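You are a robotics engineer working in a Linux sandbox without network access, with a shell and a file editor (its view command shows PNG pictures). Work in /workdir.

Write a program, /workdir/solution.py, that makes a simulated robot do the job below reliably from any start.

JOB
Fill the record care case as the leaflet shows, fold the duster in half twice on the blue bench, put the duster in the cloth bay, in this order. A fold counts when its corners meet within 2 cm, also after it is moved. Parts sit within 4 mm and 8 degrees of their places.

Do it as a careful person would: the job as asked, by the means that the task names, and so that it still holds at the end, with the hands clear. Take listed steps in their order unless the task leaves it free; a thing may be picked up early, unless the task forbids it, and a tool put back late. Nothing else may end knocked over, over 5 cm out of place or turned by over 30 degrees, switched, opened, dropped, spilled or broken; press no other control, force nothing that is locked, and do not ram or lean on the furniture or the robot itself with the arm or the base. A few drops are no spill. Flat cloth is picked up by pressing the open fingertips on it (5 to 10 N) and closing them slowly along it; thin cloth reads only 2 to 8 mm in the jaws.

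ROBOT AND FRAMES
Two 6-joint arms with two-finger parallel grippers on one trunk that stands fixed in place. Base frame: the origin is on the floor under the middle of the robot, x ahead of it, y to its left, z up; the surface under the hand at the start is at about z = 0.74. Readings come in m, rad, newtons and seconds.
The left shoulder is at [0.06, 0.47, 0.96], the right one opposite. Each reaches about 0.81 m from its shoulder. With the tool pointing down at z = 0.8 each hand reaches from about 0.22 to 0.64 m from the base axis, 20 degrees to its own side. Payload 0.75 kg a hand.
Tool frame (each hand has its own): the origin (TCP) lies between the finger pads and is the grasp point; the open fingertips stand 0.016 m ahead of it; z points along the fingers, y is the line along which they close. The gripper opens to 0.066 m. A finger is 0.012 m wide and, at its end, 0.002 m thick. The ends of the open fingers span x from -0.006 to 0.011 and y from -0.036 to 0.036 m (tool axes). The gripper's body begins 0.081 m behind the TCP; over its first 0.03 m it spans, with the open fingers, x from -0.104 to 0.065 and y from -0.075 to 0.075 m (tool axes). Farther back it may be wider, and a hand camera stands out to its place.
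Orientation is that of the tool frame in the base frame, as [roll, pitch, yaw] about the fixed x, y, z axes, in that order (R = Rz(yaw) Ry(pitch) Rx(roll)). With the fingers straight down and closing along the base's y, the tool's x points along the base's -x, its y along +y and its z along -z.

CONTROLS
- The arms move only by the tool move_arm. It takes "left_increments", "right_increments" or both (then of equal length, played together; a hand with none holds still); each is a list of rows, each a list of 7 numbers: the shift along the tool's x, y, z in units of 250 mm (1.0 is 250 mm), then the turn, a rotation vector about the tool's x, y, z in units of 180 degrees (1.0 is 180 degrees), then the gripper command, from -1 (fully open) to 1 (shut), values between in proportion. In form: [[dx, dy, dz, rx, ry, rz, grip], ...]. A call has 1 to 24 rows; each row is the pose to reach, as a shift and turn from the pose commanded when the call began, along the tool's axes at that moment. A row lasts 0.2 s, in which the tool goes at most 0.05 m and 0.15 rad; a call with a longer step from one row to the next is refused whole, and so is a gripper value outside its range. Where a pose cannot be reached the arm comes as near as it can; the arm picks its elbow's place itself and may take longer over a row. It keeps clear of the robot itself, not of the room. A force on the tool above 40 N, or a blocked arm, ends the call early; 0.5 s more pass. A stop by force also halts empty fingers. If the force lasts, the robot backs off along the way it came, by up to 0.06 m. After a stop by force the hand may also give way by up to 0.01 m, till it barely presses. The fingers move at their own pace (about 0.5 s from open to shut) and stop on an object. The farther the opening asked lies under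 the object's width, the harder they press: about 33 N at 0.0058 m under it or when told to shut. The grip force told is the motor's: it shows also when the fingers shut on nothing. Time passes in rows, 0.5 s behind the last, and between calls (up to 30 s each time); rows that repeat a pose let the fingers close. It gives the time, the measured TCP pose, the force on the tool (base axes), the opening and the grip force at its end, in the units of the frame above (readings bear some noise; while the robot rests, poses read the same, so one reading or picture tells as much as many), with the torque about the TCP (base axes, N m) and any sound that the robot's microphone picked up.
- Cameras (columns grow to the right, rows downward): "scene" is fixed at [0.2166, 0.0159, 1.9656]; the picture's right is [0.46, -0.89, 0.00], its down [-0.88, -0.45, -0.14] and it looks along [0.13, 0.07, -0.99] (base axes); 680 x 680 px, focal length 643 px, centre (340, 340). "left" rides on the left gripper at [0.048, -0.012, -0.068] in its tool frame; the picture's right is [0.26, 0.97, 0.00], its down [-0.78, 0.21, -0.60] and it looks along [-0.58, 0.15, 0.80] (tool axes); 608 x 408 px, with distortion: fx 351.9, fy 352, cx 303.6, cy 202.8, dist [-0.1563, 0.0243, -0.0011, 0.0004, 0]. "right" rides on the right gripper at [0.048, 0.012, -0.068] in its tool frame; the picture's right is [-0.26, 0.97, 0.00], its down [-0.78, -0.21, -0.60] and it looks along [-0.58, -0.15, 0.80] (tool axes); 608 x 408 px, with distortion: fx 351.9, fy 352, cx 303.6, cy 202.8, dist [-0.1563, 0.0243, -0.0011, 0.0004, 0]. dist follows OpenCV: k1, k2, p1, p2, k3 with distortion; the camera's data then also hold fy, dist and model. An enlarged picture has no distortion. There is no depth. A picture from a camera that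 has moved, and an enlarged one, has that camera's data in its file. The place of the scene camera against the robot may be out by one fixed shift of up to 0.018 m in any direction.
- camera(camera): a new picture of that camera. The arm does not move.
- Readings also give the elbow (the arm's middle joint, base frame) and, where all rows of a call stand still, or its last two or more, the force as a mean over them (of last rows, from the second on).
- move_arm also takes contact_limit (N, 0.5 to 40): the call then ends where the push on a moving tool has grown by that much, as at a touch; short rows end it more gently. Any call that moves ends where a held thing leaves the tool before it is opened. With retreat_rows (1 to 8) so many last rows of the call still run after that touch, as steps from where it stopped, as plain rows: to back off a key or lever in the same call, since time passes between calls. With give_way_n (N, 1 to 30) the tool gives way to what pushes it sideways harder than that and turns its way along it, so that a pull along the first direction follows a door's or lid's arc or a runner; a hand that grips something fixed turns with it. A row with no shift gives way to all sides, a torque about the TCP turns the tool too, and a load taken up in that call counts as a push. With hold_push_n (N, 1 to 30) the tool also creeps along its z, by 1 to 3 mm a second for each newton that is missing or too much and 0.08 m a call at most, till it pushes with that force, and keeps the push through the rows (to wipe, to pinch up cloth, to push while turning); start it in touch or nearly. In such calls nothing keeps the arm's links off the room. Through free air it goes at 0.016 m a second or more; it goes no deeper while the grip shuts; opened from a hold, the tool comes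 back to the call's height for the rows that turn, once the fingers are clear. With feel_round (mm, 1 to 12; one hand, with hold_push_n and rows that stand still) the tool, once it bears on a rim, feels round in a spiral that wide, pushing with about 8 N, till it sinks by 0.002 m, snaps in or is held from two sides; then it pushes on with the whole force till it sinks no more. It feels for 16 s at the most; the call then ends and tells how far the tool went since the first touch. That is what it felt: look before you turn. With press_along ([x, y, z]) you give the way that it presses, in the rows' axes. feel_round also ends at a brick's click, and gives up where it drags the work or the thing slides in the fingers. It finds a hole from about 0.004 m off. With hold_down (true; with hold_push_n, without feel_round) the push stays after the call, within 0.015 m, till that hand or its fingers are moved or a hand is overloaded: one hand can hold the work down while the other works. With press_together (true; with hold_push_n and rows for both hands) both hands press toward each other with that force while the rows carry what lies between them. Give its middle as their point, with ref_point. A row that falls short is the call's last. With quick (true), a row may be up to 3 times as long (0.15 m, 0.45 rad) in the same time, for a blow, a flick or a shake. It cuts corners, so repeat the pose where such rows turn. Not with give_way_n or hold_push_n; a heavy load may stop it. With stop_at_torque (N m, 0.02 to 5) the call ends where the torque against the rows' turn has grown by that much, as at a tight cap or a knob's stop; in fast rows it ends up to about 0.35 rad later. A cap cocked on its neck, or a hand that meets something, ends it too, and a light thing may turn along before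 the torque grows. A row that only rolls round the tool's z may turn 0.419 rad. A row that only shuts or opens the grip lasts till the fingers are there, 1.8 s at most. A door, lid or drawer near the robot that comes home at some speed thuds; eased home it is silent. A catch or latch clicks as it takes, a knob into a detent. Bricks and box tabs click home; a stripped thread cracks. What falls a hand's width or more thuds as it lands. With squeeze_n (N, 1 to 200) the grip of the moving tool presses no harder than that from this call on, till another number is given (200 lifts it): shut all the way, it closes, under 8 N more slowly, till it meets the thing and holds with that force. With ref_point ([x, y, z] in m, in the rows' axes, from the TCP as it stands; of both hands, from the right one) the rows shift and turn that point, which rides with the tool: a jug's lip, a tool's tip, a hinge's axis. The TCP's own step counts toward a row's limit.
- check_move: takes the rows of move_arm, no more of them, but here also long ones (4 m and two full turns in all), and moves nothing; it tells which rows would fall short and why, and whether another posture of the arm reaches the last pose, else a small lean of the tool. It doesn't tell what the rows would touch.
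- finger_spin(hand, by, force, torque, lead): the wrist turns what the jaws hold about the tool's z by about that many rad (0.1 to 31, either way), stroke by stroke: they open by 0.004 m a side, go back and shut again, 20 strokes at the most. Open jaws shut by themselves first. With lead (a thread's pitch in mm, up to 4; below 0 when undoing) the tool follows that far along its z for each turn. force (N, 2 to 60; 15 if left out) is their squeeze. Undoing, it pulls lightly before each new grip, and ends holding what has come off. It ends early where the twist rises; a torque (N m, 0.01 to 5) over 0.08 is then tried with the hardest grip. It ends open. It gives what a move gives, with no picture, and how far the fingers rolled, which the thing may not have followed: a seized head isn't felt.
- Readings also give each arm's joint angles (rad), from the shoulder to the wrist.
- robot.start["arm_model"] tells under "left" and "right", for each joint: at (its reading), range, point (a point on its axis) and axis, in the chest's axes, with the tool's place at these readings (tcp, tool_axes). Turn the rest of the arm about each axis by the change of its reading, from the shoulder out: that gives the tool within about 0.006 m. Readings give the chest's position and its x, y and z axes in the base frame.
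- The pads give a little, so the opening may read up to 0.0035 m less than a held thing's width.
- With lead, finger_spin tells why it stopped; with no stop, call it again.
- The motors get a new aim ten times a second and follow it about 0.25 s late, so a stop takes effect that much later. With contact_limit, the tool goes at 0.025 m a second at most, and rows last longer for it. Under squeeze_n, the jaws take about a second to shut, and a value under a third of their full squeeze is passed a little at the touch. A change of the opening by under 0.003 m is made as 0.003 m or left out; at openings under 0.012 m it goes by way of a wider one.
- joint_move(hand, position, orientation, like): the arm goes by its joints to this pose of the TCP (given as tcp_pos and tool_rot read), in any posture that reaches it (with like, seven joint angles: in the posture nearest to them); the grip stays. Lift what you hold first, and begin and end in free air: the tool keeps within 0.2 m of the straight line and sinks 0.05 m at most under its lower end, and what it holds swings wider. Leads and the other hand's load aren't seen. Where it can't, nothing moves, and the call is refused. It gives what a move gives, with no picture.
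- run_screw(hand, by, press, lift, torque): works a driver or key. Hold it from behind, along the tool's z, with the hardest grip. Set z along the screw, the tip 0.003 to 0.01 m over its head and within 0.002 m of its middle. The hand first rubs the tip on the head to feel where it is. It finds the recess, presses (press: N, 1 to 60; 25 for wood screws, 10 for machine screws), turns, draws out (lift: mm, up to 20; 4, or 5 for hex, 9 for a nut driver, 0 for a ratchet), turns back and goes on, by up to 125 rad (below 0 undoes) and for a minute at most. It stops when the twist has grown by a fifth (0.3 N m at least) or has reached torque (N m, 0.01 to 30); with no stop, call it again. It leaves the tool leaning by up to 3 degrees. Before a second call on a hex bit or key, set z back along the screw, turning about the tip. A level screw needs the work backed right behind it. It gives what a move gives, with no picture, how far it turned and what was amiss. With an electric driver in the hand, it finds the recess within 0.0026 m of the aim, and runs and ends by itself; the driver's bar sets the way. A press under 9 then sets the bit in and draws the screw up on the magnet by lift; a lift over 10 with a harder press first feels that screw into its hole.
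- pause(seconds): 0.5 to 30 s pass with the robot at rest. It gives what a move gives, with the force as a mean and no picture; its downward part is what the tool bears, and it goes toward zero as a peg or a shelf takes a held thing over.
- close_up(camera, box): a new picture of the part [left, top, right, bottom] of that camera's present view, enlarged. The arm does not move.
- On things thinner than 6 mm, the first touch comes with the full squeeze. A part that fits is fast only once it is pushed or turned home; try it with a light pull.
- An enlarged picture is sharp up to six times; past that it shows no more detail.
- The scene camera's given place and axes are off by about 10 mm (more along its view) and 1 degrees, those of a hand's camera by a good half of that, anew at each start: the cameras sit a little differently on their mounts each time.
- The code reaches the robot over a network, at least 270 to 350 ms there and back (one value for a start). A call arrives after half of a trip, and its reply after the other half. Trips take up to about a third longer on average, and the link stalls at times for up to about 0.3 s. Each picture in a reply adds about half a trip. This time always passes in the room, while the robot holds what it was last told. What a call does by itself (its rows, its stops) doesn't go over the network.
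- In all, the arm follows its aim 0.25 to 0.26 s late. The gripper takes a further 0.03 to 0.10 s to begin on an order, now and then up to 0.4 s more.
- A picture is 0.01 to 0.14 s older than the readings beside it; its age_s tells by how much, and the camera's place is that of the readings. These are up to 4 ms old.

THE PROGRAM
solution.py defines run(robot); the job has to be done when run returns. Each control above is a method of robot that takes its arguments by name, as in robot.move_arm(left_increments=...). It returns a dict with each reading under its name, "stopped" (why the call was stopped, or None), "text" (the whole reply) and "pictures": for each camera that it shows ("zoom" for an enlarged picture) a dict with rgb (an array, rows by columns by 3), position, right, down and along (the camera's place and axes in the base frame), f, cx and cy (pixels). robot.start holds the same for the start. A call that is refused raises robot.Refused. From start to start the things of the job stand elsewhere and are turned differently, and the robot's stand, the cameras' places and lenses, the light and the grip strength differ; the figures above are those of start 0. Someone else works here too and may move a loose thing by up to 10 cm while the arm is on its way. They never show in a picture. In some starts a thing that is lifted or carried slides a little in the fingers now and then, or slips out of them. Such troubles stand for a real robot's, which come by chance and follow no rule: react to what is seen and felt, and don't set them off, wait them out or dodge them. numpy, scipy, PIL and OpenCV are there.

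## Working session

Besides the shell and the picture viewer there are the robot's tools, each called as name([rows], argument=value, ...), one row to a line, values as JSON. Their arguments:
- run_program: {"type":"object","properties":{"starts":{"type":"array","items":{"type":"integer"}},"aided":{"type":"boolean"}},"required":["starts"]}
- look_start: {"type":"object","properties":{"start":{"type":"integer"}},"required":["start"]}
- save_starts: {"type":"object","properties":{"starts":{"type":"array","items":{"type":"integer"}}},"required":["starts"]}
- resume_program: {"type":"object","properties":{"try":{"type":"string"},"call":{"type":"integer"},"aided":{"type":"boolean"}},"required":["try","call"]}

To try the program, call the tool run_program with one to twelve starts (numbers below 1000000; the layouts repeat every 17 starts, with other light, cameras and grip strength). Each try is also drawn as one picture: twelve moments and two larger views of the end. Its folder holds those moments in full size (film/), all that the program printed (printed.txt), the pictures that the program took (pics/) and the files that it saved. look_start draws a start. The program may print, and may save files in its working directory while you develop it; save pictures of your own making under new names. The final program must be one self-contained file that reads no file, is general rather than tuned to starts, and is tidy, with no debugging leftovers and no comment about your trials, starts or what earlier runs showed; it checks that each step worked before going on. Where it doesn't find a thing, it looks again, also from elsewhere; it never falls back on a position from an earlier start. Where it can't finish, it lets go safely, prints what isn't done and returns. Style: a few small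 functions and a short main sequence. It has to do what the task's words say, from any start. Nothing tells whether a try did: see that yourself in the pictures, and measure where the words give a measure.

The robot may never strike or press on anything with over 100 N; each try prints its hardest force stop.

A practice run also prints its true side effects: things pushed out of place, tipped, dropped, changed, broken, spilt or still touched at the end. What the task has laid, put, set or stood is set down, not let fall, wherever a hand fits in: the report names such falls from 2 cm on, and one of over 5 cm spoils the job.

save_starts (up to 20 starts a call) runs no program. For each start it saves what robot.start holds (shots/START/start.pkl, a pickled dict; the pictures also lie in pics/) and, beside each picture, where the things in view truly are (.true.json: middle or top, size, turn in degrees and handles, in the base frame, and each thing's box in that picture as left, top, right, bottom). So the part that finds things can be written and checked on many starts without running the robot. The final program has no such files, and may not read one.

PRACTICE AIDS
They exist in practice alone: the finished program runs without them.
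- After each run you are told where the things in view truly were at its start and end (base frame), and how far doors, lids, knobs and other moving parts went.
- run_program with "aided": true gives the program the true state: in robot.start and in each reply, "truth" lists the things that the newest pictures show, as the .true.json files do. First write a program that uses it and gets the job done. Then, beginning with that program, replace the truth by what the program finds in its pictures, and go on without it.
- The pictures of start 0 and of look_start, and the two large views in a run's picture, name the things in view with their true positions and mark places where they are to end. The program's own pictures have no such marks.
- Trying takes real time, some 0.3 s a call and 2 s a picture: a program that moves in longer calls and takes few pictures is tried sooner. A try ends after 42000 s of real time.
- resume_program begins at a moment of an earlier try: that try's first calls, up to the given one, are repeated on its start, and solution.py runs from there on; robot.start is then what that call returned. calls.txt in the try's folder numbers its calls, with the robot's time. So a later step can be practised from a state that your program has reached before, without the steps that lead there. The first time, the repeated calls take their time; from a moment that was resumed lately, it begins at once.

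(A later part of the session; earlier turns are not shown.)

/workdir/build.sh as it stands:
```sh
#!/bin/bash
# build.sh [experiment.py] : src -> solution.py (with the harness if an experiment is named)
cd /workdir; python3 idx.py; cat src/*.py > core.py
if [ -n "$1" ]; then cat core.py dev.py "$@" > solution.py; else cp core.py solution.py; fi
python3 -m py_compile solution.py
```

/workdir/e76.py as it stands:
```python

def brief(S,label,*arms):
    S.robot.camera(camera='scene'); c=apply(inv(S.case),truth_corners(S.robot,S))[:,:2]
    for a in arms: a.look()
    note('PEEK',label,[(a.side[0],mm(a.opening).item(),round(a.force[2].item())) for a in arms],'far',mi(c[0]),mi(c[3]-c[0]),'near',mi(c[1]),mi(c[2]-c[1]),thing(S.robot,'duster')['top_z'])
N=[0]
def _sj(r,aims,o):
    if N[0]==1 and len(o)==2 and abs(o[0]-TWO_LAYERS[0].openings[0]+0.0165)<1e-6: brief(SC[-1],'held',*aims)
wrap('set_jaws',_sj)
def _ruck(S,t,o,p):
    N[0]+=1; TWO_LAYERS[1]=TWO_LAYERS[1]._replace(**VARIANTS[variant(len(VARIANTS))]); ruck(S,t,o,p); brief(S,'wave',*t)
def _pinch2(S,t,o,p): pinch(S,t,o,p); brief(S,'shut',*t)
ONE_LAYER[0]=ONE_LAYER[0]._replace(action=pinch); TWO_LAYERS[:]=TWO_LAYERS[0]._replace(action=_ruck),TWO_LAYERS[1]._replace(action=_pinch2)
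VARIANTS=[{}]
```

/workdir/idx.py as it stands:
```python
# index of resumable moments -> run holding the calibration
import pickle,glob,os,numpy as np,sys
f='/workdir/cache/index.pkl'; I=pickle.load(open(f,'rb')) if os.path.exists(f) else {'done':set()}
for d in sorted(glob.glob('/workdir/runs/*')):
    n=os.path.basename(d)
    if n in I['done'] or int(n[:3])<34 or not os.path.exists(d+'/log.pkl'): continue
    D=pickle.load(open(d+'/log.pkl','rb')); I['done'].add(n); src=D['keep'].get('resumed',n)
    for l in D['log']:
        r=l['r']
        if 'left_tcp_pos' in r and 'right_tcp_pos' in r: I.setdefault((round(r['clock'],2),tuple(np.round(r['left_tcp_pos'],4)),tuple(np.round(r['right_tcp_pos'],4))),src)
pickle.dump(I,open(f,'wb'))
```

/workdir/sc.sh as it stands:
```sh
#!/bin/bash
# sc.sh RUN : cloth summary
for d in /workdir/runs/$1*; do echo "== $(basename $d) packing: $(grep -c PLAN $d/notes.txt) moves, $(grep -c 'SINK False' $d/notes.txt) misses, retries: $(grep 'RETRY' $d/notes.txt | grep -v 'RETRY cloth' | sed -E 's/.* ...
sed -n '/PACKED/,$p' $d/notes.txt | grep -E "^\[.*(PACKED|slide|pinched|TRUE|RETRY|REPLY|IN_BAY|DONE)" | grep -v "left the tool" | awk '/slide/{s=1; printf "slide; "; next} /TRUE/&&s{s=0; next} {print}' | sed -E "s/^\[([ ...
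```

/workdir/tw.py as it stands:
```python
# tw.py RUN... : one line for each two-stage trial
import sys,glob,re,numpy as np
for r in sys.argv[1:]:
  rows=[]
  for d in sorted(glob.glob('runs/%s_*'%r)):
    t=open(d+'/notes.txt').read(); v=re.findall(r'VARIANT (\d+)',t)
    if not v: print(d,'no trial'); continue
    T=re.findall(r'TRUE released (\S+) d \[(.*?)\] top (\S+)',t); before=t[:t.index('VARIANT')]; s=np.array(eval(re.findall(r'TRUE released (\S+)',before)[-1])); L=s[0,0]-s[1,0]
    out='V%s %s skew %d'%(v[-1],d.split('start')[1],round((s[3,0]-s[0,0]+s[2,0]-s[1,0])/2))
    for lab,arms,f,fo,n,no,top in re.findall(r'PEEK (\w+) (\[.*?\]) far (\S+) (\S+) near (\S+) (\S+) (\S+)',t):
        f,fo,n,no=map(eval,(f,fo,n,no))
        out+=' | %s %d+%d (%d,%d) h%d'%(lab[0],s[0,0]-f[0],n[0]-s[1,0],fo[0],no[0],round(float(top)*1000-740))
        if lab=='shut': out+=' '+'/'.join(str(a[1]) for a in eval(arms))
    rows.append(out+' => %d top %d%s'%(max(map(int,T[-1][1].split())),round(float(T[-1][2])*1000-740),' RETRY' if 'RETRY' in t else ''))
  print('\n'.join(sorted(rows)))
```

```bash
cd /workdir && python3 tw.py 168; for d in runs/168_*; do echo $d; sed -n '/RETRY cloth/,$p' $d/notes.txt | grep -E "TRUE|see l|Error|Unfinished\(|REPLY" | sed -E 's/ \[\[[^ ]*\]\] (d|spans)/ \1/; s/off.*//' | head -4 | tr '\n' ' '; echo; done
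```

```text
V0 1944 skew -1 | h 8+11 (0,-1) h18 | w 8+12 (0,-2) h19 | s 15+20 (0,-3) h24 3.8/2.9 | w -1+27 (1,-2) h22 | s 7+40 (5,-4) h26 2.6/2.9 => 7 top 15 RETRY
V0 1946 skew -2 | h 7+11 (-1,-2) h18 | w 9+10 (-1,-2) h20 | s 16+16 (-1,-3) h24 2.5/3.6 | w -5+24 (-1,-2) h20 | s -1+45 (0,-12) h28 2.5/3.2 => 5 top 15 RETRY
V0 1956 skew -2 | h 8+11 (-1,-2) h17 | w 8+11 (-1,-2) h18 | s 16+18 (-1,-3) h25 4.0/3.3 | w -6+28 (0,-2) h20 | s 4+41 (4,-5) h27 2.4/3.3 => 5 top 15 RETRY
V1 1940 skew -1 | h 9+10 (-1,-2) h15 | w 9+11 (-1,-3) h21 | w 3+19 (-4,-5) h19 | s 7+30 (1,-9) h30 2.6/1.6 => 303 top 11 RETRY
V1 1942 skew 2 | h 9+11 (2,2) h17 | w 10+10 (2,1) h21 | s 15+18 (0,0) h27 4.1/3.4 | w -6+27 (0,0) h20 | s -1+39 (0,-1) h24 4.1/2.9 => 5 top 13 RETRY
V1 1945 skew -2 | h 8+10 (-1,-2) h18 | w 9+10 (-1,-2) h20 | w 7+13 (4,1) h21 | s 14+22 (3,0) h27 1.3/2.2 => 299 top 12 RETRY
V2 1905 skew 0 | h 7+12 (2,0) h18 | w 8+10 (2,0) h19 | s 14+38 (1,0) h26 2.4/4.2 | w -15+44 (-1,-3) h21 | s -8+48 (-2,-4) h25 3.8/3.2 => 12 top 13 RETRY
V2 1908 skew 0 | h 8+11 (-1,-1) h18 | w 8+11 (-1,-1) h19 | s 14+22 (1,-2) h29 2.3/4.7 | w -26+51 (-3,-5) h19 | s -15+54 (-1,-4) h21 2.5/3.1 => 13 top 12 RETRY
V2 1925 skew 0 | h 11+10 (0,-3) h17 | w 10+8 (-1,-2) h20 | s 15+27 (2,-3) h27 2.3/3.0 | w -17+41 (-2,-2) h19 | s 9+53 (17,-2) h25 2.3/3.5 => 43 top 25 RETRY
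runs/168_start1905
[175 376] TRUE released d [248 248   2   1 250 250] top 0.767 [182 394] see l spans [[271,249],[147,148]]  [198 442] TRUE released d [286 288   3   2 284 286] top 0.75 [205 459] see l spans [[297,290],[142,145]]  
runs/168_start1908
[173 372] TRUE released d [267 269   2   2 268 270] top 0.77 [180 390] see l spans [[239,273],[152,144]]  [196 438] TRUE released d [296 300   3   5 293 297] top 0.753 [203 456] see l spans [[286,303],[144,139]]  
runs/168_start1925
[173 377] TRUE released d [265 267   2   2 266 268] top 0.767 [180 394] see l spans [[250,270],[151,143]]  [196 442] TRUE released d [294 296   2   2 292 294] top 0.751 [203 459] see l spans [[292,299],[145,140]]  
runs/168_start1940
[171 379] TRUE released d [282 291   1  11 282 291] top 0.758 [178 396] see l spans [[269,295],[153,146]]  [194 442] TRUE released d [296 303   4  10 292 299] top 0.751 [201 460] see l spans [[293,305],[149,142]]  
runs/168_start1942
[176 380] TRUE released d [268 268   1   2 268 268] top 0.765 [183 398] see l spans [[267,270],[148,148]]  [199 445] TRUE released d [298 297   1   3 298 297] top 0.745 [206 462] see l spans [[297,299],[147,147]]  
runs/168_start1944
[171 374] TRUE released d [265 268   2   3 266 269] top 0.764 [178 391] see l spans [[272,270],[149,149]]  [194 438] TRUE released d [292 294   1   3 292 294] top 0.749 [201 455] see l spans [[296,296],[149,147]]  
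runs/168_start1945
[168 386] TRUE released d [280 287  13   8 289 296] top 0.76 [175 404] see l spans [[276,297],[147,151]]  [191 450] TRUE released d [295 293   9   5 299 297] top 0.752 [198 467] see l spans [[295,298],[148,148]]  
runs/168_start1946
[172 371] TRUE released d [265 268   1   3 264 267] top 0.766 [179 389] see l spans [[266,270],[149,148]]  [195 436] TRUE released d [297 298   2   1 296 297] top 0.748 [202 454] see l spans [[297,300],[149,147]]  
runs/168_start1956
[173 385] TRUE released d [266 268   1   2 266 268] top 0.765 [180 402] see l spans [[266,270],[149,148]]  [196 450] TRUE released d [295 297   1   2 295 297] top 0.749 [203 467] see l spans [[295,300],[149,147]]  
```

```bash
cd /workdir; cp -r src bak/src_168; cat e41.py; sed -i 's/^VARIANTS=.*/VARIANTS=[{}]/' e76.py && ./build.sh tr.py trc.py e76.py e41.py
```

```text
wrap('stow',lambda r,S,arms: note('DONE'))
run=harness(run)
```

run_program(starts=[204,148,157,209,210,211,212,213,214,215,216,217], aided=true)

```text
start 204: the program ran to its end; ended at 1080 s after 455 calls; force stops 0; side effects: none; picture: runs/169_start204/film.png
truly, at the start (base frame, m): wash bottle middle [0.678, -0.133, 0.788], turned -106.0 degrees; stylus fluid bottle middle [0.601, -0.178, 0.771], turned -86.0 degrees; stylus brush middle [0.559, -0.227, 0.761], turned -109.0 degrees; record weight middle [0.553, -0.098, 0.762], turned -86.0 degrees; single adapter middle [0.544, -0.159, 0.754], turned -90.0 degrees; bubble level middle [0.65, -0.189, 0.753], turned -57.0 degrees; record brush middle [0.554, 0.023, 0.755], turned -112.0 degrees; spare stylus pod middle [0.63, -0.328, 0.756], turned -48.0 degrees; duster middle [0.47, 0.271, 0.742], its own corners [[0.301, 0.39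, 0.741], [0.341, 0.115, 0.741], [0.637, 0.146, 0.741], [0.594, 0.438, 0.741]], 98% lying open; blue bench top [0.625, 0.1, 0.74], turned -90.0 degrees; cloth bay top [0.4, -0.071, 0.746], turned -90.0 degrees; record care case middle [0.4, -0.155, 0.755], turned -90.0 degrees
truly, at the end (base frame, m): wash bottle middle [0.465, -0.201, 0.794], turned -166.0 degrees; stylus fluid bottle middle [0.466, -0.256, 0.777], turned -115.0 degrees; stylus brush middle [0.466, -0.31, 0.767], turned -3.0 degrees; record weight middle [0.4, -0.204, 0.768], turned -40.0 degrees; single adapter middle [0.4, -0.264, 0.76], turned -29.0 degrees; bubble level middle [0.4, -0.313, 0.759], turned -152.0 degrees; record brush middle [0.334, -0.224, 0.761], turned -90.0 degrees; spare stylus pod middle [0.333, -0.308, 0.762], turned -180.0 degrees; duster middle [0.397, -0.063, 0.75], its own corners [[0.463, 0.011, 0.747], [0.46, 0.011, 0.75], [0.461, 0.012, 0.748], [0.462, 0.011, 0.748]], 26% lying open; blue bench top [0.625, 0.1, 0.74], turned -90.0 degrees; cloth bay top [0.4, -0.071, 0.746], turned -90.0 degrees

start 148: the program ran to its end; ended at 1203 s after 459 calls; force stops 0; side effects: none; picture: runs/169_start148/film.png
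truly, at the start (base frame, m): wash bottle middle [0.63, -0.158, 0.788], turned -56.0 degrees; stylus fluid bottle middle [0.603, -0.238, 0.771], turned -107.0 degrees; stylus brush middle [0.643, -0.224, 0.761], turned -90.0 degrees; record weight middle [0.63, -0.063, 0.762], turned -98.0 degrees; single adapter middle [0.547, -0.183, 0.754], turned -65.0 degrees; bubble level middle [0.534, -0.263, 0.753], turned -95.0 degrees; record brush middle [0.571, 0.073, 0.755], turned -97.0 degrees; spare stylus pod middle [0.634, -0.311, 0.756], turned -86.0 degrees; duster middle [0.47, 0.271, 0.742], its own corners [[0.301, 0.39, 0.741], [0.341, 0.115, 0.741], [0.637, 0.146, 0.741], [0.594, 0.438, 0.741]], 98% lying open; blue bench top [0.625, 0.1, 0.74], turned -90.0 degrees; cloth bay top [0.4, -0.071, 0.746], turned -90.0 degrees
truly, at the end (base frame, m): wash bottle middle [0.466, -0.202, 0.794], turned -10.0 degrees; stylus fluid bottle middle [0.466, -0.257, 0.777], turned -136.0 degrees; stylus brush middle [0.466, -0.31, 0.767], turned -29.0 degrees; record weight middle [0.4, -0.204, 0.768], turned -82.0 degrees; single adapter middle [0.4, -0.264, 0.76], turned 10.0 degrees; bubble level middle [0.401, -0.313, 0.759], turned -4.0 degrees; record brush middle [0.334, -0.225, 0.761], turned -90.0 degrees; spare stylus pod middle [0.334, -0.309, 0.762], turned 0.0 degrees; duster middle [0.41, -0.079, 0.748], its own corners [[0.49, -0.023, 0.747], [0.49, -0.021, 0.749], [0.492, -0.018, 0.748], [0.49, -0.019, 0.747]], 26% lying open; blue bench top [0.625, 0.1, 0.74], turned -90.0 degrees; cloth bay top [0.4, -0.071, 0.746], turned -90.0 degrees

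start 157: the program ran to its end; ended at 3089 s after 1072 calls; force stops 0; side effects: none; picture: runs/169_start157/film.png
truly, at the start (base frame, m): wash bottle middle [0.652, -0.155, 0.788], turned -71.0 degrees; stylus fluid bottle middle [0.706, -0.163, 0.771], turned -68.0 degrees; stylus brush middle [0.587, -0.321, 0.761], turned -76.0 degrees; record weight middle [0.635, -0.062, 0.762], turned -55.0 degrees; single adapter middle [0.554, -0.172, 0.754], turned -95.0 degrees; bubble level middle [0.549, -0.273, 0.753], turned -105.0 degrees; record brush middle [0.542, -0.004, 0.755], turned -98.0 degrees; spare stylus pod middle [0.63, -0.255, 0.756], turned -56.0 degrees; duster middle [0.47, 0.271, 0.742], its own corners [[0.301, 0.39, 0.741], [0.341, 0.115, 0.741], [0.637, 0.146, 0.741], [0.594, 0.438, 0.741]], 98% lying open; blue bench top [0.625, 0.1, 0.74], turned -90.0 degrees; cloth bay top [0.4, -0.071, 0.746], turned -90.0 degrees; record care case middle [0.4, -0.155, 0.755], turned -90.0 degrees
truly, at the end (base frame, m): wash bottle middle [0.467, -0.201, 0.794], turned 18.0 degrees; stylus fluid bottle middle [0.467, -0.256, 0.777], turned 6.0 degrees; stylus brush middle [0.466, -0.309, 0.767], turned 65.0 degrees; record weight middle [0.4, -0.204, 0.768], turned 7.0 degrees; single adapter middle [0.401, -0.264, 0.76], turned -18.0 degrees; bubble level middle [0.4, -0.313, 0.759], turned -45.0 degrees; record brush middle [0.335, -0.224, 0.761], turned -90.0 degrees; spare stylus pod middle [0.334, -0.309, 0.762], turned 178.0 degrees; duster middle [0.467, 0.124, 0.741], its own corners [[0.622, 0.175, 0.742], [0.336, 0.216, 0.742], [0.34, 0.214, 0.741], [0.628, 0.163, 0.741]], 51% lying open; blue bench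 top [0.625, 0.1, 0.74], turned -90.0 degrees; cloth bay top [0.4, -0.071, 0.746], turned -90.0 degrees
solution.py:1913: RuntimeWarning: invalid value encountered in arccos
  def axis(T): return (np.degrees(np.arccos(T[2,2])).round().item(),np.degrees(bearing(T[:3,2])).round().item())
Stopped: there is no room for the hand at the duster. Not done: fold the duster twice; put the duster in its bay.

start 209: the program ran to its end; ended at 1030 s after 443 calls; force stops 0; side effects: none; picture: runs/169_start209/film.png
truly, at the start (base frame, m): wash bottle middle [0.644, -0.158, 0.788], turned -56.0 degrees; stylus fluid bottle middle [0.667, -0.229, 0.771], turned -64.0 degrees; stylus brush middle [0.55, -0.337, 0.761], turned -75.0 degrees; record weight middle [0.561, -0.075, 0.762], turned -99.0 degrees; single adapter middle [0.563, -0.152, 0.754], turned -68.0 degrees; bubble level middle [0.612, -0.238, 0.753], turned -85.0 degrees; record brush middle [0.574, 0.059, 0.755], turned -74.0 degrees; spare stylus pod middle [0.642, -0.331, 0.756], turned -52.0 degrees; duster middle [0.47, 0.271, 0.742], its own corners [[0.301, 0.39, 0.741], [0.341, 0.115, 0.741], [0.637, 0.146, 0.741], [0.594, 0.438, 0.741]], 98% lying open; blue bench top [0.625, 0.1, 0.74], turned -90.0 degrees; cloth bay top [0.4, -0.071, 0.746], turned -90.0 degrees
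truly, at the end (base frame, m): wash bottle middle [0.466, -0.2, 0.794], turned -101.0 degrees; stylus fluid bottle middle [0.467, -0.257, 0.777], turned -125.0 degrees; stylus brush middle [0.467, -0.309, 0.767], turned 13.0 degrees; record weight middle [0.4, -0.204, 0.768], turned -69.0 degrees; single adapter middle [0.399, -0.264, 0.76], turned -23.0 degrees; bubble level middle [0.4, -0.314, 0.759], turned 154.0 degrees; record brush middle [0.334, -0.224, 0.761], turned -90.0 degrees; spare stylus pod middle [0.333, -0.309, 0.762], turned -180.0 degrees; duster middle [0.407, -0.08, 0.748], its own corners [[0.489, -0.026, 0.747], [0.488, -0.023, 0.749], [0.489, -0.02, 0.748], [0.489, -0.022, 0.747]], 26% lying open; blue bench top [0.625, 0.1, 0.74], turned -90.0 degrees; cloth bay top [0.4, -0.071, 0.746], turned -90.0 degrees

start 210: the program ran to its end; ended at 1198 s after 499 calls; force stops 0; side effects: none; picture: runs/169_start210/film.png
truly, at the start (base frame, m): wash bottle middle [0.654, -0.119, 0.788], turned -104.0 degrees; stylus fluid bottle middle [0.691, -0.204, 0.771], turned -108.0 degrees; stylus brush middle [0.551, -0.305, 0.761], turned -102.0 degrees; record weight middle [0.633, -0.049, 0.762], turned -87.0 degrees; single adapter middle [0.566, -0.147, 0.754], turned -69.0 degrees; bubble level middle [0.608, -0.239, 0.753], turned -111.0 degrees; record brush middle [0.545, -0.042, 0.755], turned -100.0 degrees; spare stylus pod middle [0.548, -0.225, 0.756], turned -54.0 degrees; duster middle [0.47, 0.271, 0.742], its own corners [[0.301, 0.39, 0.741], [0.341, 0.115, 0.741], [0.637, 0.146, 0.741], [0.594, 0.438, 0.741]], 98% lying open; blue bench top [0.625, 0.1, 0.74], turned -90.0 degrees; cloth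 bay top [0.4, -0.071, 0.746], turned -90.0 degrees
truly, at the end (base frame, m): wash bottle middle [0.467, -0.2, 0.794], turned 1.0 degrees; stylus fluid bottle middle [0.467, -0.256, 0.777], turned -166.0 degrees; stylus brush middle [0.466, -0.308, 0.767], turned -12.0 degrees; record weight middle [0.4, -0.203, 0.768], turned -66.0 degrees; single adapter middle [0.4, -0.263, 0.76], turned -9.0 degrees; bubble level middle [0.401, -0.312, 0.759], turned 144.0 degrees; record brush middle [0.336, -0.224, 0.761], turned 91.0 degrees; spare stylus pod middle [0.335, -0.308, 0.762], turned 0.0 degrees; duster middle [0.41, -0.078, 0.748], its own corners [[0.492, -0.021, 0.747], [0.491, -0.024, 0.75], [0.492, -0.017, 0.748], [0.491, -0.02, 0.747]], 26% lying open; blue bench top [0.625, 0.1, 0.74], turned -90.0 degrees; cloth bay top [0.401, -0.07, 0.746], turned -90.0 degrees

start 211: the program ran to its end; ended at 1046 s after 437 calls; force stops 0; side effects: none; picture: runs/169_start211/film.png
truly, at the start (base frame, m): wash bottle middle [0.683, -0.301, 0.788], turned -70.0 degrees; stylus fluid bottle middle [0.623, -0.301, 0.771], turned -59.0 degrees; stylus brush middle [0.65, -0.492, 0.761], turned -99.0 degrees; record weight middle [0.635, -0.212, 0.762], turned -78.0 degrees; single adapter middle [0.541, -0.311, 0.754], turned -95.0 degrees; bubble level middle [0.613, -0.451, 0.753], turned -89.0 degrees; record brush middle [0.543, -0.22, 0.755], turned -88.0 degrees; spare stylus pod middle [0.684, -0.413, 0.756], turned -61.0 degrees; duster middle [0.47, 0.071, 0.742], its own corners [[0.301, 0.19, 0.741], [0.341, -0.085, 0.741], [0.637, -0.054, 0.741], [0.594, 0.238, 0.741]], 98% lying open; blue bench top [0.625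, -0.1, 0.74], turned -90.0 degrees; cloth bay top [0.4, -0.271, 0.746], turned -90.0 degrees
truly, at the end (base frame, m): wash bottle middle [0.465, -0.402, 0.794], turned -130.0 degrees; stylus fluid bottle middle [0.467, -0.457, 0.777], turned -89.0 degrees; stylus brush middle [0.465, -0.509, 0.767], turned 170.0 degrees; record weight middle [0.4, -0.405, 0.768], turned 12.0 degrees; single adapter middle [0.401, -0.464, 0.76], turned -155.0 degrees; bubble level middle [0.4, -0.512, 0.759], turned -149.0 degrees; record brush middle [0.334, -0.425, 0.761], turned -90.0 degrees; spare stylus pod middle [0.333, -0.509, 0.762], turned 179.0 degrees; duster middle [0.399, -0.27, 0.748], its own corners [[0.474, -0.202, 0.747], [0.468, -0.201, 0.749], [0.47, -0.199, 0.748], [0.472, -0.201, 0.747]], 26% lying open; blue bench top [0.625, -0.1, 0.74], turned -90.0 degrees; cloth bay top [0.4, -0.271, 0.746], turned -90.0 degrees; record care case middle [0.4, -0.355, 0.755], turned -90.0 degrees

start 212: the program ran to its end; ended at 1018 s after 429 calls; force stops 0; side effects: none; picture: runs/169_start212/film.png
truly, at the start (base frame, m): wash bottle middle [0.616, -0.142, 0.788], turned -70.0 degrees; stylus fluid bottle middle [0.6, -0.244, 0.771], turned -57.0 degrees; stylus brush middle [0.507, -0.371, 0.761], turned -93.0 degrees; record weight middle [0.55, -0.088, 0.762], turned -85.0 degrees; single adapter middle [0.551, -0.167, 0.754], turned -82.0 degrees; bubble level middle [0.548, -0.248, 0.753], turned -85.0 degrees; record brush middle [0.567, 0.009, 0.755], turned -91.0 degrees; spare stylus pod middle [0.62, -0.322, 0.756], turned -108.0 degrees; duster middle [0.47, 0.271, 0.742], its own corners [[0.301, 0.39,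 0.741], [0.341, 0.115, 0.741], [0.637, 0.146, 0.741], [0.594, 0.438, 0.741]], 98% lying open; blue bench top [0.625, 0.1, 0.74], turned -90.0 degrees; cloth bay top [0.4, -0.071, 0.746], turned -90.0 degrees; record care case middle [0.4, -0.155, 0.755], turned -90.0 degrees
truly, at the end (base frame, m): wash bottle middle [0.466, -0.201, 0.794], turned -101.0 degrees; stylus fluid bottle middle [0.467, -0.257, 0.777], turned -58.0 degrees; stylus brush middle [0.466, -0.309, 0.767], turned 56.0 degrees; record weight middle [0.4, -0.203, 0.768], turned -40.0 degrees; single adapter middle [0.4, -0.264, 0.76], turned -38.0 degrees; bubble level middle [0.4, -0.313, 0.759], turned 4.0 degrees; record brush middle [0.334, -0.224, 0.761], turned 90.0 degrees; spare stylus pod middle [0.334, -0.309, 0.762], turned 89.0 degrees; duster middle [0.402, -0.069, 0.748], its own corners [[0.476, -0.001, 0.747], [0.473, -0.001, 0.75], [0.473, 0.002, 0.748], [0.473, 0.001, 0.747]], 27% lying open; blue bench top [0.625, 0.1, 0.74], turned -90.0 degrees; cloth bay top [0.4, -0.071, 0.746], turned -90.0 degrees

start 213: the program ran to its end; ended at 1128 s after 472 calls; force stops 0; side effects: none; picture: runs/169_start213/film.png
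truly, at the start (base frame, m): wash bottle middle [0.633, -0.164, 0.788], turned -69.0 degrees; stylus fluid bottle middle [0.695, -0.207, 0.771], turned -76.0 degrees; stylus brush middle [0.576, -0.209, 0.761], turned -60.0 degrees; record weight middle [0.642, -0.058, 0.762], turned -104.0 degrees; single adapter middle [0.543, -0.126, 0.754], turned -114.0 degrees; bubble level middle [0.549, -0.278, 0.753], turned -62.0 degrees; record brush middle [0.564, 0.064, 0.755], turned -78.0 degrees; spare stylus pod middle [0.644, -0.343, 0.756], turned -113.0 degrees; duster middle [0.47, 0.271, 0.742], its own corners [[0.301, 0.39, 0.741], [0.341, 0.115, 0.741], [0.637, 0.146, 0.741], [0.594, 0.438, 0.741]], 98% lying open; blue bench top [0.625, 0.1, 0.74], turned -90.0 degrees; cloth bay top [0.4, -0.071, 0.746], turned -90.0 degrees
truly, at the end (base frame, m): wash bottle middle [0.466, -0.201, 0.794], turned -24.0 degrees; stylus fluid bottle middle [0.466, -0.257, 0.777], turned -30.0 degrees; stylus brush middle [0.466, -0.309, 0.767], turned 1.0 degrees; record weight middle [0.401, -0.204, 0.768], turned -74.0 degrees; single adapter middle [0.4, -0.264, 0.76], turned -43.0 degrees; bubble level middle [0.401, -0.312, 0.759], turned 29.0 degrees; record brush middle [0.334, -0.225, 0.761], turned -90.0 degrees; spare stylus pod middle [0.333, -0.309, 0.762], turned 180.0 degrees; duster middle [0.403, -0.072, 0.748], its own corners [[0.482, -0.009, 0.747], [0.478, -0.008, 0.75], [0.478, -0.006, 0.748], [0.479, -0.008, 0.747]], 26% lying open; blue bench top [0.625, 0.1, 0.74], turned -90.0 degrees; cloth bay top [0.4, -0.071, 0.746], turned -90.0 degrees

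start 214: the program ran to its end; ended at 1011 s after 422 calls; force stops 0; side effects: none; picture: runs/169_start214/film.png
truly, at the start (base frame, m): wash bottle middle [0.626, -0.09, 0.788], turned -96.0 degrees; stylus fluid bottle middle [0.606, -0.249, 0.771], turned -94.0 degrees; stylus brush middle [0.486, -0.365, 0.761], turned -86.0 degrees; record weight middle [0.555, -0.09, 0.762], turned -82.0 degrees; single adapter middle [0.629, -0.157, 0.754], turned -88.0 degrees; bubble level middle [0.549, -0.235, 0.753], turned -74.0 degrees; record brush middle [0.542, 0.041, 0.755], turned -88.0 degrees; spare stylus pod middle [0.611, -0.318, 0.756], turned -96.0 degrees; duster middle [0.47, 0.271, 0.742], its own corners [[0.301, 0.39, 0.741], [0.341, 0.115, 0.741], [0.637, 0.146, 0.741], [0.594, 0.438, 0.741]], 98% lying open; blue bench top [0.625, 0.1, 0.74], turned -90.0 degrees; cloth bay top [0.4, -0.071, 0.746], turned -90.0 degrees; record care case middle [0.4, -0.155, 0.755], turned -90.0 degrees
truly, at the end (base frame, m): wash bottle middle [0.466, -0.202, 0.794], turned -51.0 degrees; stylus fluid bottle middle [0.466, -0.256, 0.777], turned -108.0 degrees; stylus brush middle [0.467, -0.309, 0.767], turned -85.0 degrees; record weight middle [0.401, -0.203, 0.768], turned -52.0 degrees; single adapter middle [0.4, -0.263, 0.76], turned 153.0 degrees; bubble level middle [0.4, -0.314, 0.759], turned 17.0 degrees; record brush middle [0.335, -0.225, 0.761], turned -90.0 degrees; spare stylus pod middle [0.335, -0.309, 0.762], turned 0.0 degrees; duster middle [0.405, -0.074, 0.748], its own corners [[0.483, -0.013, 0.747], [0.483, -0.013, 0.75], [0.484, -0.01, 0.749], [0.483, -0.011, 0.748]], 26% lying open; blue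 bench top [0.625, 0.1, 0.74], turned -90.0 degrees; cloth bay top [0.4, -0.071, 0.746], turned -90.0 degrees

start 215: the program ran to its end; ended at 990 s after 415 calls; force stops 0; side effects: none; picture: runs/169_start215/film.png
truly, at the start (base frame, m): wash bottle middle [0.615, -0.135, 0.788], turned -82.0 degrees; stylus fluid bottle middle [0.616, -0.207, 0.771], turned -72.0 degrees; stylus brush middle [0.572, -0.339, 0.761], turned -104.0 degrees; record weight middle [0.55, -0.083, 0.762], turned -79.0 degrees; single adapter middle [0.558, -0.165, 0.754], turned -93.0 degrees; bubble level middle [0.545, -0.278, 0.753], turned -67.0 degrees; record brush middle [0.564, 0.022, 0.755], turned -92.0 degrees; spare stylus pod middle [0.611, -0.286, 0.756], turned -49.0 degrees; duster middle [0.47, 0.271, 0.742], its own corners [[0.301, 0.39, 0.741], [0.341, 0.115, 0.741], [0.637, 0.146, 0.741], [0.594, 0.438, 0.741]], 98% lying open; blue bench top [0.625, 0.1, 0.74], turned -90.0 degrees; cloth bay top [0.4, -0.071, 0.746], turned -90.0 degrees; record care case middle [0.4, -0.155, 0.755], turned -90.0 degrees
truly, at the end (base frame, m): wash bottle middle [0.466, -0.201, 0.794], turned -37.0 degrees; stylus fluid bottle middle [0.466, -0.257, 0.777], turned -116.0 degrees; stylus brush middle [0.467, -0.31, 0.767], turned -27.0 degrees; record weight middle [0.4, -0.204, 0.768], turned -45.0 degrees; single adapter middle [0.4, -0.265, 0.76], turned -44.0 degrees; bubble level middle [0.4, -0.314, 0.759], turned 10.0 degrees; record brush middle [0.334, -0.225, 0.761], turned -90.0 degrees; spare stylus pod middle [0.334, -0.309, 0.762], turned 0.0 degrees; duster middle [0.349, 0.164, 0.744], its own corners [[0.318,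 0.254, 0.741], [0.274, 0.229, 0.743], [0.275, 0.232, 0.741], [0.278, 0.236, 0.741]], 27% lying open; blue bench top [0.625, 0.1, 0.74], turned -90.0 degrees; cloth bay top [0.4, -0.071, 0.746], turned -90.0 degrees
Stopped: the duster's corners do not meet. Not done: fold the duster twice; put the duster in its bay.

start 216: the program ran to its end; ended at 1146 s after 484 calls; force stops 0; side effects: none; picture: runs/169_start216/film.png
truly, at the start (base frame, m): wash bottle middle [0.63, -0.158, 0.788], turned -56.0 degrees; stylus fluid bottle middle [0.603, -0.238, 0.771], turned -107.0 degrees; stylus brush middle [0.643, -0.224, 0.761], turned -90.0 degrees; record weight middle [0.63, -0.063, 0.762], turned -98.0 degrees; single adapter middle [0.547, -0.183, 0.754], turned -65.0 degrees; bubble level middle [0.534, -0.263, 0.753], turned -95.0 degrees; record brush middle [0.571, 0.073, 0.755], turned -97.0 degrees; spare stylus pod middle [0.634, -0.311, 0.756], turned -86.0 degrees; duster middle [0.47, 0.271, 0.742], its own corners [[0.301, 0.39, 0.741], [0.341, 0.115, 0.741], [0.637, 0.146, 0.741], [0.594, 0.438, 0.741]], 98% lying open; blue bench top [0.625, 0.1, 0.74], turned -90.0 degrees; cloth bay top [0.4, -0.071, 0.746], turned -90.0 degrees; record care case middle [0.4, -0.155, 0.755], turned -90.0 degrees
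truly, at the end (base frame, m): wash bottle middle [0.466, -0.201, 0.794], turned -10.0 degrees; stylus fluid bottle middle [0.467, -0.257, 0.777], turned -137.0 degrees; stylus brush middle [0.466, -0.31, 0.767], turned -29.0 degrees; record weight middle [0.401, -0.204, 0.768], turned -83.0 degrees; single adapter middle [0.4, -0.265, 0.76], turned 10.0 degrees; bubble level middle [0.4, -0.314, 0.759], turned -2.0 degrees; record brush middle [0.335, -0.225, 0.761], turned -90.0 degrees; spare stylus pod middle [0.335, -0.309, 0.762], turned 0.0 degrees; duster middle [0.385, -0.063, 0.749], its own corners [[0.454, 0.014, 0.747], [0.44, 0.014, 0.75], [0.44, 0.015, 0.749], [0.453, 0.014, 0.748]], 26% lying open; blue bench top [0.625, 0.1, 0.74], turned -90.0 degrees; cloth bay top [0.4, -0.071, 0.746], turned -90.0 degrees

start 217: the program ran to its end; ended at 413 s after 153 calls; force stops 0; side effects: none; picture: runs/169_start217/film.png
truly, at the start (base frame, m): wash bottle middle [0.638, -0.093, 0.788], turned -111.0 degrees; stylus fluid bottle middle [0.619, -0.221, 0.771], turned -73.0 degrees; stylus brush middle [0.531, -0.366, 0.761], turned -85.0 degrees; record weight middle [0.562, -0.07, 0.762], turned -89.0 degrees; single adapter middle [0.554, -0.191, 0.754], turned -86.0 degrees; bubble level middle [0.539, -0.275, 0.753], turned -87.0 degrees; record brush middle [0.565, 0.021, 0.755], turned -96.0 degrees; spare stylus pod middle [0.663, -0.292, 0.756], turned -109.0 degrees; duster middle [0.47, 0.271, 0.742], its own corners [[0.301, 0.39, 0.741], [0.341, 0.115, 0.741], [0.637, 0.146, 0.741], [0.594, 0.439, 0.741]], 98% lying open; blue bench top [0.625, 0.1, 0.74], turned -90.0 degrees; cloth bay top [0.4,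 -0.071, 0.746], turned -90.0 degrees; record care case middle [0.4, -0.155, 0.755], turned -90.0 degrees
truly, at the end (base frame, m): wash bottle middle [0.638, -0.093, 0.788], turned -111.0 degrees; stylus fluid bottle middle [0.588, -0.32, 0.771], turned -9.0 degrees; stylus brush middle [0.531, -0.366, 0.761], turned -85.0 degrees; record weight middle [0.562, -0.07, 0.762], turned -89.0 degrees; single adapter middle [0.648, -0.226, 0.758], turned -134.0 degrees; bubble level middle [0.404, -0.312, 0.759], turned 4.0 degrees; record brush middle [0.565, 0.021, 0.755], turned -96.0 degrees; spare stylus pod middle [0.664, -0.292, 0.756], turned -113.0 degrees; duster middle [0.47, 0.271, 0.742], its own corners [[0.301, 0.39, 0.741], [0.341, 0.115, 0.741], [0.637, 0.146, 0.741], [0.594, 0.439, 0.741]], 98% lying open; blue bench top [0.625, 0.1, 0.74], turned -90.0 degrees; cloth bay top [0.402, -0.071, 0.746], turned -89.0 degrees
Stopped: the single adapter is out of reach. Not done: fill the case; fold the duster twice; put the duster in its bay.
```

```bash
cd /workdir && python3 tw.py 169; ./sc.sh 169 | sed -E 's/[0-9]+ PACKED.*pinched \[r [0-9.]+ l [0-9.]+\]//'
```

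```text
runs/169_start217 no trial
V0 148 skew 0 | h 9+12 (2,0) h17 | w 9+10 (2,0) h19 | s 14+22 (1,-2) h27 2.3/2.6 => 5 top 19
V0 157 skew 0 | h 6+12 (1,1) h19 | w 6+13 (1,1) h20 | s 16+20 (8,-1) h26 2.4/1.9 | w 0+26 (8,2) h22 | s 8+40 (10,-9) h24 2.2/1.9 | w -11+45 (8,-3) h22 | s -4+55 (12,-4) h24 2.3/2.0 => 297 top 14 RETRY
V0 204 skew 1 | h 12+10 (2,0) h18 | w 11+9 (2,0) h20 | s 17+18 (2,-1) h21 2.3/3.2 => 4 top 23
V0 209 skew 0 | h 9+13 (3,-2) h17 | w 8+12 (2,-2) h20 | s 13+21 (2,-2) h24 3.9/3.0 => 6 top 22
V0 210 skew 1 | h 8+11 (2,0) h19 | w 6+10 (1,0) h20 | s 15+39 (1,-13) h28 2.0/3.2 => 7 top 18 RETRY
V0 211 skew -2 | h 8+10 (0,-1) h17 | w 8+9 (-1,-1) h19 | s 19+16 (0,-2) h23 2.9/3.2 => 6 top 18
V0 212 skew -2 | h 9+12 (-2,-3) h17 | w 8+11 (-2,-3) h17 | s 15+28 (0,-5) h26 2.4/3.1 => 4 top 19
V0 213 skew 0 | h 10+9 (1,0) h19 | w 10+9 (0,1) h20 | s 14+22 (0,-1) h24 4.0/3.4 => 5 top 19 RETRY
V0 214 skew -2 | h 7+14 (0,-2) h17 | w 6+13 (-1,-1) h19 | s 14+22 (-1,-2) h25 3.7/3.1 => 4 top 18
V0 215 skew 0 | h 11+7 (1,0) h18 | w 12+7 (2,0) h21 | s 37+18 (21,0) h22 2.5/3.0 => 51 top 19 RETRY
V0 216 skew 0 | h 6+12 (-1,-2) h18 | w 6+11 (-1,-2) h18 | s 14+22 (0,-2) h24 1.8/3.2 => 14 top 25 RETRY
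== 169_start148 packing: 10 moves, 1 misses, retries: 
;399 released [6 5 4 4 3 2] top 0.754;437 pinched [r 2.4];449 released [3 5 4 4 3 2] top 0.759;459 END [3 5 4 4 3 2] top 0.759;459 IN_BAY True;459 DONE;
== 169_start157 packing: 26 moves, 6 misses, retries: wb 'the wash bottle has slipped in the fingers');
;1002 RETRY cloth Retrythe left jaws have missed a layer or hold a lump [0.002 0.0023];1015 released [252 255 18 3 265 268] top 0.765;slide; slide; ;
<run_path>.Unfinished: there is no room for the hand at the duster
== 169_start204 packing: 11 moves, 2 misses, retries: 
;401 released [6 3 1 4 5 2] top 0.75;436 pinched [r 2.3];447 released [4 2 1 2 3 1] top 0.763;455 END [4 2 1 2 3 1] top 0.763;455 IN_BAY True;455 DONE;
== 169_start209 packing: 10 moves, 3 misses, retries: 
;389 released [9 6 4 4 5 2] top 0.753;424 pinched [r 2.4];435 released [4 6 4 3 2 2] top 0.762;443 END [4 6 4 3 2 2] top 0.762;443 IN_BAY True;443 DONE;
== 169_start210 packing: 13 moves, 3 misses, retries: rw 'stopped in row 12 (right hand): the held thing;
;445 released [10 6 2 16 12 4] top 0.752;480 pinched [r 2.8];491 released [4 4 1 7 5 3] top 0.758;499 END [4 4 1 7 5 3] top 0.758;499 IN_BAY True;499 DONE;
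== 169_start211 packing: 10 moves, 3 misses, retries: 
;382 released [4 3 1 3 4 2] top 0.75;417 pinched [r 2.5];429 released [6 5 2 3 4 3] top 0.758;437 END [6 5 2 3 4 3] top 0.758;437 IN_BAY True;437 DONE;
== 169_start212 packing: 10 moves, 0 misses, retries: 
;375 released [3 4 3 5 4 1] top 0.753;410 pinched [r 2.4];421 released [4 4 4 4 4 1] top 0.759;429 END [4 4 4 4 4 1] top 0.759;429 IN_BAY True;429 DONE;
== 169_start213 packing: 13 moves, 0 misses, retries: rw 'stopped in row 13 (right hand): the held thing;
;418 released [6 5 3 1 4 2] top 0.751;453 pinched [r 2.6];464 released [5 5 3 3 3 2] top 0.759;472 END [5 5 3 3 3 2] top 0.759;472 IN_BAY True;472 DONE;
== 169_start214 packing: 10 moves, 0 misses, retries: 
;368 released [4 3 1 1 3 3] top 0.752;403 pinched [r 2.2];414 released [3 4 2 3 3 2] top 0.758;422 END [3 4 2 3 3 2] top 0.758;422 IN_BAY True;422 DONE;
== 169_start215 packing: 12 moves, 1 misses, retries: rw 'the record weight is not where it was');
;408 released [51 48 44 4 8 5] top 0.759;
<run_path>.Unfinished: the duster's corners do not meet
== 169_start216 packing: 11 moves, 2 misses, retries: bl 'the bubble level is not where it was');
;389 released [5 2 1 4 4 1] top 0.758;434 released [14 11 1 3 13 10] top 0.765;465 pinched [r 1.8];476 released [14 14 1 1 13 13] top 0.765;484 END [14 14 1 1 13 13] top 0.765;484 IN_BAY True;484 DONE;
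== 169_start217 packing: 6 moves, 0 misses, retries: sa 'stopped in row 8 (right hand): the held thing ;sa 'the single adapter is not where it was');sa 'stopped in row 6 (right hand): the held thing ;sa 'stopped in row 14 (right hand): the held thing;

<run_path>.Unfinished: the single adapter is out of reach
```

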